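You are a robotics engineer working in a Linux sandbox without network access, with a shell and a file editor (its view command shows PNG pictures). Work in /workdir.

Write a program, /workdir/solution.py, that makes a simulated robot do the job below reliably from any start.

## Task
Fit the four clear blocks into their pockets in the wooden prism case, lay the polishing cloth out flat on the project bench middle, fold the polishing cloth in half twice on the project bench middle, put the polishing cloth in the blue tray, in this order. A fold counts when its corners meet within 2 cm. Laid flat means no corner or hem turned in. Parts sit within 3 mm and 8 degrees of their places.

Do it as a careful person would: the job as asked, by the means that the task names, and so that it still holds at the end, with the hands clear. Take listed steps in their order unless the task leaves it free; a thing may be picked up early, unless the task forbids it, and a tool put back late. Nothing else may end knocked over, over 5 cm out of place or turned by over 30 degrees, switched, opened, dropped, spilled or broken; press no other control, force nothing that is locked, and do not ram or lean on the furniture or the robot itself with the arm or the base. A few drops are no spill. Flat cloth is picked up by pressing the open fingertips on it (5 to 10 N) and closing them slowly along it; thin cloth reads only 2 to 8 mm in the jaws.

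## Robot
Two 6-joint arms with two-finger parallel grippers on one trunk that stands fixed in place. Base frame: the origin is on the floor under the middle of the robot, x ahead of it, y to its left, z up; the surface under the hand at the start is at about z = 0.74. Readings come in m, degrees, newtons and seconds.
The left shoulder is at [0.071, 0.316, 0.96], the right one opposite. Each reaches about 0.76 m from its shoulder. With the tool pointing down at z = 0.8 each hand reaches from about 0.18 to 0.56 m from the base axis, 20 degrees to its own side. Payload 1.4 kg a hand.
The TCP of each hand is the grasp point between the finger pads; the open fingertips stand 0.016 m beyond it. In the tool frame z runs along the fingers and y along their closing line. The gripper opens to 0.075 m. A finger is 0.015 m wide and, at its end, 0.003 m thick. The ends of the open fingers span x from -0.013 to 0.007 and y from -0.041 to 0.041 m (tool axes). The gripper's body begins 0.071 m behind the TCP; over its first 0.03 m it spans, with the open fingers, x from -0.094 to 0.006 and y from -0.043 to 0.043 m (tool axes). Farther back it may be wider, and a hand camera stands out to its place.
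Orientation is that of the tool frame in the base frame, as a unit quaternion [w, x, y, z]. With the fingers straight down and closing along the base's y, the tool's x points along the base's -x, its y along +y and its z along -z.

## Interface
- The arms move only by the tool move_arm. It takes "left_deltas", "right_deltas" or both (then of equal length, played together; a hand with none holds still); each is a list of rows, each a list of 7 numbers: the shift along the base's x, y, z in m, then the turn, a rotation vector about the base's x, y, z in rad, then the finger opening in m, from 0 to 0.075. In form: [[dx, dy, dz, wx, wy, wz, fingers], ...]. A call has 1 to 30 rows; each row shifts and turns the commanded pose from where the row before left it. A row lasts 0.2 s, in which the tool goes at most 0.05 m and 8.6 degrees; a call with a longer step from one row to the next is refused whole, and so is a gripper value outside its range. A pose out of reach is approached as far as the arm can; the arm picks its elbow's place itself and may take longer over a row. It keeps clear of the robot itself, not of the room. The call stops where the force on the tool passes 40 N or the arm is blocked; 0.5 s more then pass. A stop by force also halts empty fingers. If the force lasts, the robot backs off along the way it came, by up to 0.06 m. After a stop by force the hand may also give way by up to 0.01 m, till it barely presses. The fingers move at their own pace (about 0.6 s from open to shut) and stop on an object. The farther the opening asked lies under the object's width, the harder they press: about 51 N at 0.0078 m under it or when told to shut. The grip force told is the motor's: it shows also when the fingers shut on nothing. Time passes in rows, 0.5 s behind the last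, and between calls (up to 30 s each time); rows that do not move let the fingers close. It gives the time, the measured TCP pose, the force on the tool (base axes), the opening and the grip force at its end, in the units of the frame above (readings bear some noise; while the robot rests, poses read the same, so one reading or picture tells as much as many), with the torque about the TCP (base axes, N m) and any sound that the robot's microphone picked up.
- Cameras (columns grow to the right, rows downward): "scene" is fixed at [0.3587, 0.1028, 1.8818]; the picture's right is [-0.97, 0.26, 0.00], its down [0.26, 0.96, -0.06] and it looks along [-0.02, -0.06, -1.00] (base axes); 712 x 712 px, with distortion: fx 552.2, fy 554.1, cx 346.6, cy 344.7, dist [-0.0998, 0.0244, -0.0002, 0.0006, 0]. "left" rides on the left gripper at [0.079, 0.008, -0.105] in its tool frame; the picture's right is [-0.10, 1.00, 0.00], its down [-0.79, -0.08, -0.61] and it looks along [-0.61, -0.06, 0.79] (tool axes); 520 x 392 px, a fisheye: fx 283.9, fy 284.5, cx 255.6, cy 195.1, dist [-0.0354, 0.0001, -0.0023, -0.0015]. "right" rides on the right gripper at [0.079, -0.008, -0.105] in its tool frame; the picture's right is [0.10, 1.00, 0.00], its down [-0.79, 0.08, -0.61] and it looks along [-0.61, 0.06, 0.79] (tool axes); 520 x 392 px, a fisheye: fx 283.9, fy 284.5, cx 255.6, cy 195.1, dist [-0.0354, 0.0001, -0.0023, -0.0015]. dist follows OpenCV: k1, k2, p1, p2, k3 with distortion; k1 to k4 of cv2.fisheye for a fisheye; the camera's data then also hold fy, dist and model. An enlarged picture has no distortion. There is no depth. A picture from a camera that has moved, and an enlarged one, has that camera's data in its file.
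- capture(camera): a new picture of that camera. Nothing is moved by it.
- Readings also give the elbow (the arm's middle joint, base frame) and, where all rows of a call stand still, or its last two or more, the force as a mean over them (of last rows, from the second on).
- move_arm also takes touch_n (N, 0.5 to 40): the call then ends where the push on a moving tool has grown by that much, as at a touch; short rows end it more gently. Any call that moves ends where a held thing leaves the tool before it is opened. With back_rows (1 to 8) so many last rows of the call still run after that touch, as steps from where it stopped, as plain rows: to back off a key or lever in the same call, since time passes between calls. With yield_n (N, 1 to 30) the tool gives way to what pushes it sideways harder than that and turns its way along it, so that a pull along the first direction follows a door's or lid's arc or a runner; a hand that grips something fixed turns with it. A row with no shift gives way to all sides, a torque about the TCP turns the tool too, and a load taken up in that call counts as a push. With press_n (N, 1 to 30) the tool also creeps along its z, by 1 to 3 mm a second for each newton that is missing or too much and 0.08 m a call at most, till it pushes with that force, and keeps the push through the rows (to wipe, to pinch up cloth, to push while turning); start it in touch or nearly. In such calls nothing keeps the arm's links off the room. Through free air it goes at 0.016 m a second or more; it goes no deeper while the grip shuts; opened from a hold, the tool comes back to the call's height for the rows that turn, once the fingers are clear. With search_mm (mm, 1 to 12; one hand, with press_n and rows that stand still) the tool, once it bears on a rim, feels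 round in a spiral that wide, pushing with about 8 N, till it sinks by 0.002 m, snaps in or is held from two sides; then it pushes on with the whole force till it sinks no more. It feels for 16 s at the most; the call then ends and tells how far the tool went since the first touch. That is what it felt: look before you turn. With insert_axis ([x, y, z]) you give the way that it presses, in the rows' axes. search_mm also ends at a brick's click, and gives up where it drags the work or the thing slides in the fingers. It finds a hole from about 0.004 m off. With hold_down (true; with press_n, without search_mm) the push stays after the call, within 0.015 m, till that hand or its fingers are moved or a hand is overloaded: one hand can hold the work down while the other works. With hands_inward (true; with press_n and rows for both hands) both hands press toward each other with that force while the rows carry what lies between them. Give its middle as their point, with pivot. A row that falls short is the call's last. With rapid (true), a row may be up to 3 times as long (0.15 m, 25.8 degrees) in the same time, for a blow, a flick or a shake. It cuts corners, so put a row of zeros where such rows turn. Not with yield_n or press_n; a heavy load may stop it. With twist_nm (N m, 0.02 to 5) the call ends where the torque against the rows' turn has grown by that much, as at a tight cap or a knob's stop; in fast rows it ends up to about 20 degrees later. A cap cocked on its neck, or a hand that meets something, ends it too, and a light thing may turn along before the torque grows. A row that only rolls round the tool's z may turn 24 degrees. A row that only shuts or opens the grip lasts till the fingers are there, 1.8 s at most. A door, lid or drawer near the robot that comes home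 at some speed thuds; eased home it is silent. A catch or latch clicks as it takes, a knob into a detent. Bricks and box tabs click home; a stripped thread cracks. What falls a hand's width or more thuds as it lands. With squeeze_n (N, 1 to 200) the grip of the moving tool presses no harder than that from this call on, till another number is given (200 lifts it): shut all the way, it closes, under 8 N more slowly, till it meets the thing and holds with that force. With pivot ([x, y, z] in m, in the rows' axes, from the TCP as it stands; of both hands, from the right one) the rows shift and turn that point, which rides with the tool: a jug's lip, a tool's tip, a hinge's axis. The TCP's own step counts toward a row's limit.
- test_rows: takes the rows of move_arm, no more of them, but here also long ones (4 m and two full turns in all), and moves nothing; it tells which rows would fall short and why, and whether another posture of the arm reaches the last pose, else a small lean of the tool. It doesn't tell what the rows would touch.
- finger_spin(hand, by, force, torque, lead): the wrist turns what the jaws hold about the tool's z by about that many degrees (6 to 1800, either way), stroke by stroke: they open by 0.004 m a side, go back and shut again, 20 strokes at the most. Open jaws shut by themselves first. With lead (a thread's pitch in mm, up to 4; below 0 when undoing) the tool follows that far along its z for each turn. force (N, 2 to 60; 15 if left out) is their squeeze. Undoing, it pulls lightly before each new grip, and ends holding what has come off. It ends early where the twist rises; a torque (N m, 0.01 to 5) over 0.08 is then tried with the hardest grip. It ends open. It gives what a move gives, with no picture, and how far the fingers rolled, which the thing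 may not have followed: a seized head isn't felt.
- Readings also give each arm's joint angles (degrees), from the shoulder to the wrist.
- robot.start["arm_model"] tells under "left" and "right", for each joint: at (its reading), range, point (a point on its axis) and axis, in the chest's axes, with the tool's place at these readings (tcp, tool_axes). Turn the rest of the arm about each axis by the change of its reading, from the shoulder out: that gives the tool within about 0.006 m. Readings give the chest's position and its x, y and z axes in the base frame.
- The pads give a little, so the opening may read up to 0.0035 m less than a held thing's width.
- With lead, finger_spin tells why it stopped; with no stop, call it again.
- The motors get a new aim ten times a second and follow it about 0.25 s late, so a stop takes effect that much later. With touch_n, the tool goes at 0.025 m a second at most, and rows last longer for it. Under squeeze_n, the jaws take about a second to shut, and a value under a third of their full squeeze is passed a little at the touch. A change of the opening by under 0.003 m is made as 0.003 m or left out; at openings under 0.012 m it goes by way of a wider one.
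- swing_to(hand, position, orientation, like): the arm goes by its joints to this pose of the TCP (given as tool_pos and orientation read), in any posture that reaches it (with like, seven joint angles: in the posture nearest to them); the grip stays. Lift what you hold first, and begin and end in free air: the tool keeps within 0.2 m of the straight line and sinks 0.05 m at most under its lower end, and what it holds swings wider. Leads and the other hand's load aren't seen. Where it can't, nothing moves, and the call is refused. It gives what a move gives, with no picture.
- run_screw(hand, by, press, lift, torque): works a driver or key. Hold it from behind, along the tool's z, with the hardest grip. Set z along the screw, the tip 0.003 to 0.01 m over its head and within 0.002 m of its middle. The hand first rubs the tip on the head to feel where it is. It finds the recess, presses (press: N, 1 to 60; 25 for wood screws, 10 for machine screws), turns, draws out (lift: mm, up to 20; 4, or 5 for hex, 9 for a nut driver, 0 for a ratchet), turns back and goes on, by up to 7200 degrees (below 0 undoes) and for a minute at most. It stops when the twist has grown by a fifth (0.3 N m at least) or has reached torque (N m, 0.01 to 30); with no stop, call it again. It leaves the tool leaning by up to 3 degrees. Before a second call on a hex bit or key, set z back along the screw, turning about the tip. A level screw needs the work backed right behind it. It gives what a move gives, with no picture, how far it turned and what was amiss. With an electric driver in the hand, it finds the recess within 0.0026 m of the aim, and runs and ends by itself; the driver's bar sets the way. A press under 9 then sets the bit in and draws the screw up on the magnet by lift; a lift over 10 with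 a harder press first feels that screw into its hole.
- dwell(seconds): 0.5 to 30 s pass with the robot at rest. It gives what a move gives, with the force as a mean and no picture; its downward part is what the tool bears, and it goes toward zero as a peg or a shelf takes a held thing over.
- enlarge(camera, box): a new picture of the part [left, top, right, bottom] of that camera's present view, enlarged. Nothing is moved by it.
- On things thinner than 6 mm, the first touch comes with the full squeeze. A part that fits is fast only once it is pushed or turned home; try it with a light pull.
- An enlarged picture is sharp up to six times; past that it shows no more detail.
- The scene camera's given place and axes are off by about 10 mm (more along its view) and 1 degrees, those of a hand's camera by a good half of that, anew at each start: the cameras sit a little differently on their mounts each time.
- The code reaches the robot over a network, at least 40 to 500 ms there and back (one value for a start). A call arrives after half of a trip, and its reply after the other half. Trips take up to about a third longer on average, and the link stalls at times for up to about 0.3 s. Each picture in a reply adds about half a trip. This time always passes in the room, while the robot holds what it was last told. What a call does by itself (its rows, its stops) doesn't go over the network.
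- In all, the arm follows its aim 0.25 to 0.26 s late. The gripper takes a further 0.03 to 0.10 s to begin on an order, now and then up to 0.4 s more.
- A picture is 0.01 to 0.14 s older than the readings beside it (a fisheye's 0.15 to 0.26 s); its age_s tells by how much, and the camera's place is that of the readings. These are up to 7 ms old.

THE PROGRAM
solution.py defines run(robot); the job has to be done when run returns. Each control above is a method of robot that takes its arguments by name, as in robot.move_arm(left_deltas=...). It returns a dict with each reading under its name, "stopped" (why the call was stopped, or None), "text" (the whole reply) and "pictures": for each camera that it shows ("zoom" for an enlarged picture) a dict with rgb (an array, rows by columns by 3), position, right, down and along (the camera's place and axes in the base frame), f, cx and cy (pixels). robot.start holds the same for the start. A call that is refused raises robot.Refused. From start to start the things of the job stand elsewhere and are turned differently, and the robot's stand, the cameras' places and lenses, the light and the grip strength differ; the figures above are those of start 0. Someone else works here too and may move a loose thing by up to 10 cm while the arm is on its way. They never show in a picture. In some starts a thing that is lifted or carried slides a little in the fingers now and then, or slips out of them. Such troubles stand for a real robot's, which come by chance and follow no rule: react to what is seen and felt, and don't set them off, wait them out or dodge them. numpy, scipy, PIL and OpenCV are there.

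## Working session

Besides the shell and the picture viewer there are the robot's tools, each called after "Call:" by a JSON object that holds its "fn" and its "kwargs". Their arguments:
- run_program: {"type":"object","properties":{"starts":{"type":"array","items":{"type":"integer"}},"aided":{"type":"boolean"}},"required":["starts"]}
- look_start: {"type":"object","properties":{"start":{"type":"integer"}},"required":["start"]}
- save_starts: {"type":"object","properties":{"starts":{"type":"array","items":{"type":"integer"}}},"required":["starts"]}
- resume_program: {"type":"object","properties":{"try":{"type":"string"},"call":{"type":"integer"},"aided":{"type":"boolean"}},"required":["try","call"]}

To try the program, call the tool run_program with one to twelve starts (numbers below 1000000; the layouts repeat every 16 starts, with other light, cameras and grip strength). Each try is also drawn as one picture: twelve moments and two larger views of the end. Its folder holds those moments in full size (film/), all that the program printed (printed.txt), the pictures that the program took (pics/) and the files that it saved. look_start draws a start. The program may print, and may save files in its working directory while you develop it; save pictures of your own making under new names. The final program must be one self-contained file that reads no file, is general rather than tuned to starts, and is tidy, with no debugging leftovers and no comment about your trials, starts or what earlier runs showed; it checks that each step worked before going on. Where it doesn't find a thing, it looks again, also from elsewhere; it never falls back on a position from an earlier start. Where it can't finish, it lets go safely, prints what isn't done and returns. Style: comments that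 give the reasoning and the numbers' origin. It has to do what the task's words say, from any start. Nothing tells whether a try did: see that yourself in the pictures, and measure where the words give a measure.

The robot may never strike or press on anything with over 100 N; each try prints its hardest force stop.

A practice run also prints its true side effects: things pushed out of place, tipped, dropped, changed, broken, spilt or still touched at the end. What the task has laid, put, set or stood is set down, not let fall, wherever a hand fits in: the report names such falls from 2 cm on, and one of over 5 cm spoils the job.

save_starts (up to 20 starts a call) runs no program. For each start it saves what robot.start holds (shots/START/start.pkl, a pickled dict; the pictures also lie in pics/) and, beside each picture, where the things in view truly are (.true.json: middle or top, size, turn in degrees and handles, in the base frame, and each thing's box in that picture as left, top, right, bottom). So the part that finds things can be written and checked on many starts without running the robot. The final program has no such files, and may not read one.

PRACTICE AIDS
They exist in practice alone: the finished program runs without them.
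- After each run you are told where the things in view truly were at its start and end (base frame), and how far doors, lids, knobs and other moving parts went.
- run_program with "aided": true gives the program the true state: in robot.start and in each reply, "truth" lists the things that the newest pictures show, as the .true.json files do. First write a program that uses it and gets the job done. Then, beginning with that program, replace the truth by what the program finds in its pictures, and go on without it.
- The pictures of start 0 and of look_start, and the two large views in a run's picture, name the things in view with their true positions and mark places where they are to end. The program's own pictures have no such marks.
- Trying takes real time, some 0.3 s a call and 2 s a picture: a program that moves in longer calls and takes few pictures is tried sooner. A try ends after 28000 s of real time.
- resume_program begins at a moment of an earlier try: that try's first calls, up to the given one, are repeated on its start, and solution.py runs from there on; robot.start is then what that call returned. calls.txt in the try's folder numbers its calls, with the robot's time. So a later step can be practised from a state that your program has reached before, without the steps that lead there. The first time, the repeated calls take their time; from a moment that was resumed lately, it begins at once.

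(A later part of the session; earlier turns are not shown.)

```bash
cd /workdir; ls; ls src runs; wc -l src/*.py
```

```text
__pycache__
build.sh
log.txt
pics
runs
shots
solution.py
src
start0
v
runs:
002_start0
003_start1
003_start14
003_start3
004_start2
005_start1
005_start10
005_start5
006_start0
006_start1
006_start10
006_start12
006_start3
006_start5
006_start7
006_start9
007_start0
007_start9
008_start1
008_start10
008_start12
008_start5
009_start0
009_start12
009_start2
009_start3
009_start7
009_start9
010_start0
011_start0
011_start1
011_start2
011_start3
011_start7
011_start9
012_start0
012_start1
012_start10
012_start2
012_start3
012_start9

src:
a_geom.py
b_motion.py
c_fit.py
cals.py
cm.py
cx.py
d_calib.py
dev.py
e1.py
e10.py
e10b.py
e2.py
e3.py
e4.py
e5.py
e6.py
e7.py
e8.py
e9.py
e_room.py
f_blocks.py
g_plan.py
h_setup.py
i_blockjob.py
j_cloth.py
k0.py
k1.py
k_clothhands.py
load.py
m1.py
m2.py
m3.py
m4.py
m5.py
m6.py
m7.py
mont.py
rp.py
t1.py
t10.py
t11.py
t12.py
t13.py
t14.py
t15.py
t16.py
t17.py
t18.py
t19.py
t2.py
t20.py
t21.py
t22.py
t23.py
t24.py
t3.py
t30.py
t31.py
t32.py
t33.py
t34.py
t4.py
t5.py
t6.py
t7.py
t8.py
t9.py
   275 src/a_geom.py
   264 src/b_motion.py
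   292 src/c_fit.py
     1 src/cals.py
    23 src/cm.py
    14 src/cx.py
    86 src/d_calib.py
    53 src/dev.py
    42 src/e1.py
    50 src/e10.py
    36 src/e10b.py
    33 src/e2.py
    25 src/e3.py
    28 src/e4.py
    24 src/e5.py
    10 src/e6.py
     5 src/e7.py
    96 src/e8.py
    78 src/e9.py
    75 src/e_room.py
    99 src/f_blocks.py
   172 src/g_plan.py
   135 src/h_setup.py
   361 src/i_blockjob.py
    70 src/j_cloth.py
    28 src/k0.py
    23 src/k1.py
   146 src/k_clothhands.py
    33 src/load.py
     7 src/m1.py
   113 src/m2.py
    34 src/m3.py
    20 src/m4.py
    27 src/m5.py
    24 src/m6.py
    31 src/m7.py
    15 src/mont.py
    41 src/rp.py
    14 src/t1.py
    26 src/t10.py
    29 src/t11.py
     5 src/t12.py
    19 src/t13.py
     9 src/t14.py
    13 src/t15.py
    24 src/t16.py
    21 src/t17.py
    10 src/t18.py
    12 src/t19.py
    16 src/t2.py
    18 src/t20.py
    14 src/t21.py
    16 src/t22.py
     9 src/t23.py
    11 src/t24.py
    27 src/t3.py
    16 src/t30.py
    13 src/t31.py
    21 src/t32.py
    12 src/t33.py
     8 src/t34.py
    45 src/t4.py
    14 src/t5.py
    32 src/t6.py
    19 src/t7.py
    15 src/t8.py
    18 src/t9.py
  3395 total
```

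```bash
cd /workdir; cat src/j_cloth.py src/k_clothhands.py src/cx.py src/e10b.py src/dev.py
```

```text
# ---------------------------------------------------------------------------
# Seeing the cloth
# ---------------------------------------------------------------------------

SIDE = 0.345

Tip = namedtuple("Tip", "place inward clean")      # clean: from 0 to 1, how like a corner of the cloth it is


def redness(rgb):
    return np.log((rgb[..., 0] + 8) / (rgb[..., 1] + 8))


def line_through(points):
    """The line that fits the points: their middle, its direction from first to last, and how far they stray."""
    middle = points.mean(0)
    _, spreads, axes = np.linalg.svd(points - middle, full_matrices=False)
    return middle, axes[0] * np.sign(axes[0] @ (points[-1] - points[0])), spreads[1] / math.sqrt(len(points))


class Lie:
    """How the cloth lies, by its outline seen from above."""

    def __init__(self, view, low, high, z=BENCH_Z + 0.002):
        self.plan = plan = Plan(view, low, high, 0.001, z)
        cue = redness(cv2.GaussianBlur(plan.rgb, (0, 0), 0.8))
        # The cloth's redness is about 0.6 over the bench's, the board's 0.2, the sheen of a fold's 0.35.
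        light = plan.rgb.sum(-1)
        mask = plan.seen & (cue > 0.3 + np.percentile(cue[plan.seen & (light > np.percentile(light[plan.seen], 80))], 30))
        core = blobs_in(ndimage.binary_opening(mask, iterations=5), 0.003, plan.step)
        if not core:
            raise Trouble("the cloth can't be seen")
        self.mask = ndimage.binary_fill_holes(ndimage.binary_dilation(core[0], iterations=15, mask=ndimage.binary_opening(mask)))
        contour = max(cv2.findContours(self.mask.astype(np.uint8), cv2.RETR_EXTERNAL, cv2.CHAIN_APPROX_NONE)[0], key=len)
        if cv2.contourArea(contour, oriented=True) < 0:
            contour = np.ascontiguousarray(contour[::-1])
        self.rim = plan.place(contour[:, 0])        # anticlockwise
        self.vertices = plan.place(cv2.approxPolyDP(contour, 5, True)[:, 0])
        self.share = self.mask.sum() * plan.step ** 2 / SIDE ** 2
        self.middle = plan.xy[self.mask].mean(0)
        self.depths = cv2.distanceTransform(self.mask.astype(np.uint8), cv2.DIST_L2, 5) * plan.step

    def depth(self, points):
        """How far points lie inside the outline; 0 outside."""
        return sample(self.depths, (np.asarray(points)[..., :2] - self.plan.low) / self.plan.step)

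    def rim_from(self, point):
        return np.roll(self.rim, -np.linalg.norm(self.rim - point, axis=1).argmin(), 0)

    def tips(self):
        """The pointed places of the outline. At a corner of the cloth two straight hems meet squarely."""
        tips = []
        for point in self.vertices:
            rim = self.rim_from(point)
            (a, onward, stray_a), (b, back, stray_b) = line_through(rim[6:55]), line_through(rim[-6:-55:-1])
            angle = (heading(back) - heading(onward)) % (2 * math.pi)
            if 0 < angle < 145 * DEG:
                meeting = a + onward * cross2(b - a, back) / cross2(onward, back)
                blunt = np.linalg.norm(rim - meeting, axis=1).min()
                clean = math.exp(-((angle - 90 * DEG) / (12 * DEG)) ** 2 - ((stray_a + stray_b) / 0.003) ** 2 - (blunt / 0.007) ** 2)
                tips.append(Tip(meeting if blunt < 0.005 else point, unit(onward + back), clean))
        return tips

    def bulge(self, a, b):
        """How far the shorter stretch of the outline between two of its points strays from a straight line."""
        rim = self.rim_from(a)
        end = np.linalg.norm(rim - b, axis=1).argmin()
        return min(np.abs(cross2(part - a, unit(b - a))).max() for part in (rim[:end + 1], rim[end:]))


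# ---------------------------------------------------------------------------
# Handling cloth. Moves are given for the fingertips; the hands lean as their reach demands.
# ---------------------------------------------------------------------------

FINGERTIP = vec(0.004, 0, TIP)
PINCH_SPAN = 0.04       # a narrower pinch often fails to raise a pleat in this cloth
PINCH_FORCE = 8.0


def fingertip(T):
    return apply(T, FINGERTIP)


def tip_pose(tip, facing, lean):
    R = tool_axes(facing, lean)
    return pose(R, tip - R @ FINGERTIP)


def stance_of(T):
    """(facing, lean) of a tool whose closing line is level."""
    facing = heading(T[:3, 1]) - math.pi / 2
    return vec(wrap(facing), math.atan2(T[:3, 2] @ along(facing), -T[2, 2]))


class ClothHands:
    def __init__(self, place):
        self.place, self.rig, self.room = place, place.rig, place.room
        self.facing_play = 30 * DEG

    def strain(self, hand, tip, stance, facing, other):
        """How awkward a stance is where `facing` is wanted; from 50 on it can't be taken.
        `other` is the bulk of the other arm."""
        T = tip_pose(tip, *stance)
        q = hand.joints(T)
        margins = vec((spare(q) - 2 * DEG) / (12 * DEG), self_clearance(q) / 0.02,
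                      (self.room.body_clearance(hand, T) - 0.005) / 0.02 if tip[2] < BENCH_Z + 0.2 else 1,
                      1 if other is None else (space_between(hand.bulk(T), other) - 0.015) / 0.04)
        return ((wrap(stance[0] - facing) / self.facing_play) ** 2 + ((stance[1] - 10 * DEG) / (40 * DEG)) ** 2
                + 3 * (np.maximum(0, 1 - margins) ** 2).sum() + 50 * (margins.min() < 0))

    def best_stance(self, hand, tip, facing, near=None, other=None):
        """(strain, stance) for the fingertips at a point; the search starts from the stance `near`."""
        def best_of(stances):
            return min((self.strain(hand, tip, stance, facing, other), *stance) for stance in stances)

        best = (math.inf,) if near is None else best_of([near])
        if best[0] > 50:
            best = min(best, best_of(itertools.product(facing + vec(-50, -25, 0, 25, 50) * DEG, np.arange(-16, 90, 11) * DEG)))
        for step in vec(8, 4, 2) * DEG:
            while (nearby := best_of(best[1:] + step * np.array([[1, 0], [-1, 0], [0, 1], [0, -1]])))[0] < best[0]:
                best = nearby
        return best[0], vec(*best[1:])

    def poses_for(self, goals, near=None):
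        """The summed strain and the tool poses for {hand: (fingertip, facing)}, with the arms clear of each other."""
        stances, strains = {hand: near and stance_of(near[hand]) for hand in goals}, {}
        bulks = {}
        for hand in list(goals) * len(goals):
            other = next((bulk for owner, bulk in bulks.items() if owner is not hand), None)
            strains[hand], stances[hand] = self.best_stance(hand, *goals[hand], stances[hand], other)
            bulks[hand] = hand.bulk(tip_pose(goals[hand][0], *stances[hand]))
            if len(bulks) == 2 and space_between(*bulks.values()) > 0.055:
                break
        return sum(strains.values()), {hand: tip_pose(goals[hand][0], *stances[hand]) for hand in goals}

    def lead(self, *stations, speed=0.12, **options):
        """Leads hands together through stations, each {hand: (fingertip, facing)}. Says whether they got there."""
        hands = list(stations[0])
        poses, ways = {hand: hand.aim for hand in hands}, {hand: [] for hand in hands}
        last = np.array([[*fingertip(hand.aim), stance_of(hand.aim)[0]] for hand in hands])
        for station in stations:
            goal = np.array([[*station[hand][0], station[hand][1]] for hand in hands])
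            goal[:, 3] = last[:, 3] + wrap(goal[:, 3] - last[:, 3])
            pieces = int(np.linalg.norm((goal - last)[:, :3], axis=1).max() / 0.06) + 1
            for marks in np.linspace(last, goal, pieces + 1)[1:]:
                strain, onward = self.poses_for({hand: (mark[:3], mark[3]) for hand, mark in zip(hands, marks)}, poses)
                if strain > 50:
                    log('  strained', marks.ravel(), [stance_of(T) / DEG for T in onward.values()])
                rows = max(rows_needed(poses[hand], onward[hand], speed) for hand in hands)
                for hand in hands:
                    ways[hand] += line(poses[hand], onward[hand], rows=rows)
                poses = onward
            last = goal
        stopped = self.rig.play({hand: eased(hand.aim, way) for hand, way in ways.items()}, **options)
        if stopped:
            log('  STOP', stopped, [l for l in self.rig.robot.last['text'].split('\n') if 'row' in l])
        return not stopped

    def grip_for(self, hand, lie, point, facing, margin):
        """(strain, pose) of the pinch nearest to a point that has both fingertips `margin` inside the outline."""
        spots = at_height(box_points((-0.05, -0.05, 0), (0.05, 0.05, 0), (51, 51, 1))[:, :2] + point[:2], BENCH_Z)
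        tip, stance = spots[np.argmin(np.linalg.norm(spots[:, :2] - point[:2], axis=1) + (lie.depth(spots) < 0.015))], None
        for _ in range(2):
            strain, stance = self.best_stance(hand, tip, facing, stance)
            across = along(stance[0] + math.pi / 2) * (PINCH_SPAN / 2 + 0.0015)
            depths = np.minimum(lie.depth(spots + across), lie.depth(spots - across))
            tip = spots[np.argmin(np.linalg.norm(spots[:, :2] - point[:2], axis=1) + 20 * np.maximum(0, margin - depths))]
        T = tip_pose(tip, *stance)
        return strain + 50 * (self.room.clearance(apply(raised(T, 0.004), finger_points(PINCH_SPAN)), bench=False) < 0.003), T

    def holds(self, hand):
        """Shut on nothing the jaws read 0; one pleat of this cloth reads 1.6 mm."""
        return 0.0007 < hand.opening < 0.012

    def hover(self, poses, span=PINCH_SPAN):
        """Takes hands through free air to just over their pinches."""
        goals = {hand: (fingertip(T) + 0.085 * EZ, stance_of(T)[0]) for hand, T in poses.items()}
        ways = {hand: free_way(self.room, hand, hand.aim, T) for hand, T in self.poses_for(goals, poses)[1].items()}
        if self.rig.play(ways, {hand: span for hand in ways}):
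            log('  STOP hover', [l for l in self.rig.robot.last['text'].split('\n') if 'row' in l])

    def pinch(self, poses, force=PINCH_FORCE):
        """Presses the open fingertips on the cloth and shuts them slowly; says whether they all hold it."""
        rig, poses = self.rig, dict(poses)
        rig.play({hand: eased(hand.aim, line(hand.aim, raised(T, 0.012), rows=4)) for hand, T in poses.items()})
        ways = {}
        for hand, T in poses.items():
            poses[hand] = T = shifted(T, -np.clip(gap(hand.aim, hand.at)[:3], -0.004, 0.004) * vec(1, 1, 0))
            ways[hand] = line(hand.aim, T, rows=2) + line(T, hand.pressing(T, force), rows=3)
        rig.play({hand: way + way[-1:] * 9 for hand, way in ways.items()}, {hand: hand.grip * np.r_[np.ones(6), np.linspace(1, 0, 8)] for hand in ways})
        for hand, T in poses.items():
            log('  ', rig.robot.n, hand.side, 'shut', (gap(T, hand.at) * S6).round(1), 'F', hand.force, hand.opening, (stance_of(T) / DEG).round())
        rig.play({hand: line(hand.aim, T, rows=2) + [raised(T, 0.012)] for hand, T in poses.items()})
        log('   up', [hand.opening for hand in poses])
        return all(map(self.holds, poses))

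    def stretch(self, span, facing):
        """Moves the hands apart till the cloth between them is taut, which shows as their lag behind
        their aims (about 2 N at 6 mm each). Gives the distance of the fingertips with that pull eased."""
        left, right = self.rig.hands
        apart = along(facing + math.pi / 2)
        while True:
            distance = (fingertip(left.at) - fingertip(right.at)) @ apart
            lag = (fingertip(left.aim) - fingertip(right.aim)) @ apart - distance
            log('   stretch', round(distance, 3), round(lag * 1e3, 1), left.opening, right.opening)
            if lag > 0.012 or distance > 1.45 * SIDE or not (self.holds(left) and self.holds(right)):
                return distance - 0.25 * lag
            step = 0.009 + max(0, span - distance) / 2
            if not self.lead({hand: (fingertip(hand.aim) + apart * hand.sign * step, facing) for hand in (left, right)}, speed=0.08):
                return distance

    def let_go(self, *hands, rise=0.07):
        self.rig.play({hand: [hand.aim] * 4 for hand in hands}, {hand: np.linspace(0.01, PINCH_SPAN, 4) for hand in hands})
        self.lead({hand: (fingertip(hand.aim) + rise * EZ, stance_of(hand.aim)[0]) for hand in hands})
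def cloth_look(place,tag):
    rig=place.rig; place.park(); view=rig.look(); plan=place.bench_map(view)
    blob=blobs_in(ndimage.binary_opening(plan.logs[...,0]-plan.logs[...,1]>0.33,iterations=3),0.002,plan.step)[0]
    pts=plan.xy[blob]; low,high=pts.min(0)-0.05,pts.max(0)+0.05
    zoom=rig.look(None,at_height(np.r_[pts[::20]+0.04,pts[::20]-0.04,pts[::20]+[0.04,-0.04],pts[::20]-[0.04,-0.04]],BENCH_Z)); lie=Lie(zoom,low,high)
    t=rig.robot.truth['polishing cloth']; C=np.array(t['own_corners'])
    rig.robot.note('lie',tag=tag,low=low,high=high)
    log(rig.robot.n,tag,'open',t['lies_open'],'share',round(lie.share,2),'top',t['top_z'],'corners',C.ravel(),'sides',np.linalg.norm(C-np.roll(C,1,0),axis=1),'diag',np.linalg.norm(C[:2]-C[2:],axis=1))
    return lie,C
def rect_of(lie):
    """middle, direction of the long side, long, short"""
    c,(w,h),ang=cv2.minAreaRect(lie.rim.astype(np.float32)); ang*=DEG
    if h>w: w,h,ang=h,w,ang+math.pi/2
    return vec(*c,BENCH_Z),ang,w,h
def line_station(ch,mid,ang,span,facings):
    """hands on a line with heading ang (from right to left)"""
    return {h:(mid+along(ang)*h.sign*span/2,ang+f) for h,f in facings.items()}
def middle_fold(place,ch,c,ang,width,length,to,to_ang,way,margin=0.010,tries=((0.04,8),)):
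    rig=place.rig; L,R=rig.hands; span=width-2*margin; ch.facing_play=8*DEG
    opts=[]
    for fl in (0,math.pi):
        F={R:0.0,L:fl}; st,G=ch.poses_for(line_station(ch,c,ang,span,F))
        st2=ch.poses_for(line_station(ch,to+along(to_ang+way*math.pi/2)*length/4,to_ang,span,F))[0]; opts.append((st+st2,fl,F,G))
    log('strain',[(round(o[0],1),o[1]) for o in opts]); st,fl,F,G=min(opts,key=lambda o:o[0]); rig.robot.note('pair',G=list(G.values()))
    ch.hover(G,tries[0][0]); todo=dict(G)
    for span_,force in tries:
        rig.play({h:[h.aim]*2 for h in todo},{h:span_ for h in todo}); ch.pinch(todo,force)
        todo={h:T for h,T in todo.items() if h.opening<(0.0027 if width<0.25 else 0.0007)}
        if not todo or (span_,force)==tries[-1]: break
        ch.let_go(*todo,rise=0.03)
    ch.facing_play=20*DEG; d=along(to_ang+way*math.pi/2); hang=length/2-0.02; end=to+d*(length/4-0.015)
    def S(p,z,a=to_ang): return line_station(ch,p+EZ*z,a,span,F)
    ch.lead(S(c,hang+0.03,ang),S(end-d*hang*1.3,hang+0.025)); log('hang',L.opening,R.opening); rig.look(L); rig.look(R)
    ch.lead(S(end-d*hang*1.3,hang+0.008),S(end-d*(hang*1.3-0.05),hang-0.02),S(end-d*0.02,0.02),S(end,0.007),speed=0.1)
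    ch.let_go(L,R)
def run(robot):
    robot,rig,place,s=quick(robot); L,R=rig.hands; room=place.room; ch=ClothHands(place)
    try:
        for sh in (TRAY,CASE):
            f=place.find(sh); f and place.enter(sh,f[0])
        lie,C=cloth_look(place,'flat'); c,ang,w,h=rect_of(lie); a=wrap(ang,math.pi/2)+math.pi/2
        if abs(wrap(ang-a,math.pi))>0.5: w,h=h,w
        log('rect',c,a/DEG,w,h)
        middle_fold(place,ch,c,a,w,h,vec(0.45,0.07,BENCH_Z),20*DEG,1)
        lie,C=cloth_look(place,'fold1'); c,ang,w,h=rect_of(lie); a=wrap(ang,math.pi)+math.pi/2; log('rect',c,a/DEG,w,h)
        middle_fold(place,ch,c,a,h,w,vec(0.42,0.07,BENCH_Z),90*DEG,1,tries=((0.04,8),(0.04,16),(0.06,10),(0.06,20)))
        lie,C=cloth_look(place,'fold2')
    except Exception:
        import traceback; log(traceback.format_exc())
    log('end',robot.n,_tm.time()-robot.t0)

# ---- development only
import pickle as _pk, time as _tm
class Rec:
    """wraps the robot; logs all replies"""
    def __init__(s, robot):
        s.r=robot; s.start=robot.start; s.Refused=robot.Refused; s.n=0; s.f=open('log.pkl','wb'); s.truth={}
        s.keep('start',{},robot.start); s.t0=_tm.time()
    def keep(s,name,kw,r):
        for t in r.get('truth',[]): s.truth[t['name']]=t
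        d={k:v for k,v in r.items() if k!='pictures'}
        d['pictures']={c:{a:b for a,b in p.items() if a!='rgb'} for c,p in r.get('pictures',{}).items()}
        _pk.dump((s.n,name,kw,d),s.f); s.f.flush()
    def note(s,_n,**kw):
        _pk.dump((s.n,'note:'+_n,kw,{}),s.f); s.f.flush()
    def __getattr__(s,name):
        f=getattr(s.r,name)
        def g(**kw):
            r=f(**kw); s.n+=1; s.last=r; s.keep(name,kw,r); return r
        return g
np.set_printoptions(precision=4,suppress=True,linewidth=170)
_LOG=[None]
def log(*a):
    if _LOG[0] is None: _LOG[0]=open('log.txt','w')
    print(*a,file=_LOG[0]); _LOG[0].flush()
S6=vec(1e3,1e3,1e3,57.3,57.3,57.3)
def szoom(rig,c,half):
    u=rig.scene.project(vec(*c)); k=half*rig.scene.f[0]/np.linalg.norm(rig.scene.T[:3,3]-vec(*c))
    return rig.robot.enlarge(camera='scene',box=[int(v) for v in np.clip(np.r_[u-k,u+k],0,711)])
def quick(robot):
    """Rig and Place with a stored calibration (or a new one); also after a resume. -> robot,rig,place,start number"""
    resumed='scene' not in robot.start.get('pictures',{}) or robot.start.get('t',0)>0
    class Shim:
        def __getattr__(s,n): return getattr(robot,n)
    shim=Shim()
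    if resumed:
        st=dict(robot.dwell(seconds=0.5)); st['pictures']={c:robot.capture(camera=c)['pictures'][c] for c in ('scene','left','right')}; shim.start=st
    rb=Rec(shim); rig=Rig(rb)
    if resumed:
        for h in rig.hands:
            h.grip=0.0 if h.opening<0.008 else h.opening
            rig.reset_command(h)
    place=Place(rig); key=tuple(np.round(rb.start['pictures']['scene']['position'],3).tolist())
    if key in CALS:
        s,hands,scene=CALS[key]
        for h,c in zip(rig.hands,hands):
            q=h.joints(h.aim); h.base,h.offsets,h.mount=[np.array(a) for a in c]; h.aim=h.pose_at(q)
        rig.scene.T=np.array(scene)
        place.room.front,place.room.left=find_bench_corner(rig.look())
    else:
        s=None; place.get_ready()
    rb.note('cal',hands=[(h.base,h.offsets,h.mount) for h in rig.hands],scene=rig.scene.T,front=place.room.front,left=place.room.left)
    return rb,rig,place,s
```

Call:
{"fn": "resume_program", "kwargs": {"try": "runs/012_start0", "call": 79, "aided": true}}

```text
start 0: the program ran to its end; ended at 267 s after 12 calls; force stops 0; side effects: none; picture: runs/013_start0/film.png
truly, at the start (base frame, m): wooden prism case middle [0.608, 0.378, 0.75], turned 172.0 degrees; triangular prism middle [0.346, 0.395, 0.765], turned -70.0 degrees; half-round block middle [0.266, 0.523, 0.754], turned -86.0 degrees; oblong block middle [0.436, 0.367, 0.765], turned -126.0 degrees; round block middle [0.458, 0.475, 0.759], turned -96.0 degrees; polishing cloth middle [0.446, 0.063, 0.764], its own corners [[0.435, 0.18, 0.741], [0.477, 0.101, 0.741], [0.435, -0.082, 0.741], [0.411, 0.116, 0.776]], 17% lying open; cloth tray top [0.451, -0.242, 0.744], turned -96.0 degrees; prism board middle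 [0.369, 0.438, 0.746], turned -90.0 degrees; blue tray middle [0.451, -0.242, 0.752], turned -96.0 degrees
truly, at the end (base frame, m): wooden prism case middle [0.608, 0.378, 0.75], turned 172.0 degrees; triangular prism middle [0.346, 0.395, 0.765], turned -70.0 degrees; half-round block middle [0.266, 0.523, 0.754], turned -86.0 degrees; oblong block middle [0.436, 0.367, 0.765], turned -126.0 degrees; round block middle [0.458, 0.475, 0.759], turned -96.0 degrees; polishing cloth middle [0.462, 0.094, 0.742], its own corners [[0.643, 0.253, 0.741], [0.307, 0.273, 0.746], [0.291, -0.068, 0.754], [0.627, -0.08, 0.741]], 94% lying open; project bench middle top [0.49, 0.108, 0.74], turned -90.0 degrees; cloth tray top [0.451, -0.242, 0.744], turned -96.0 degrees; prism board middle [0.369, 0.438, 0.746], turned -90.0 degrees
```

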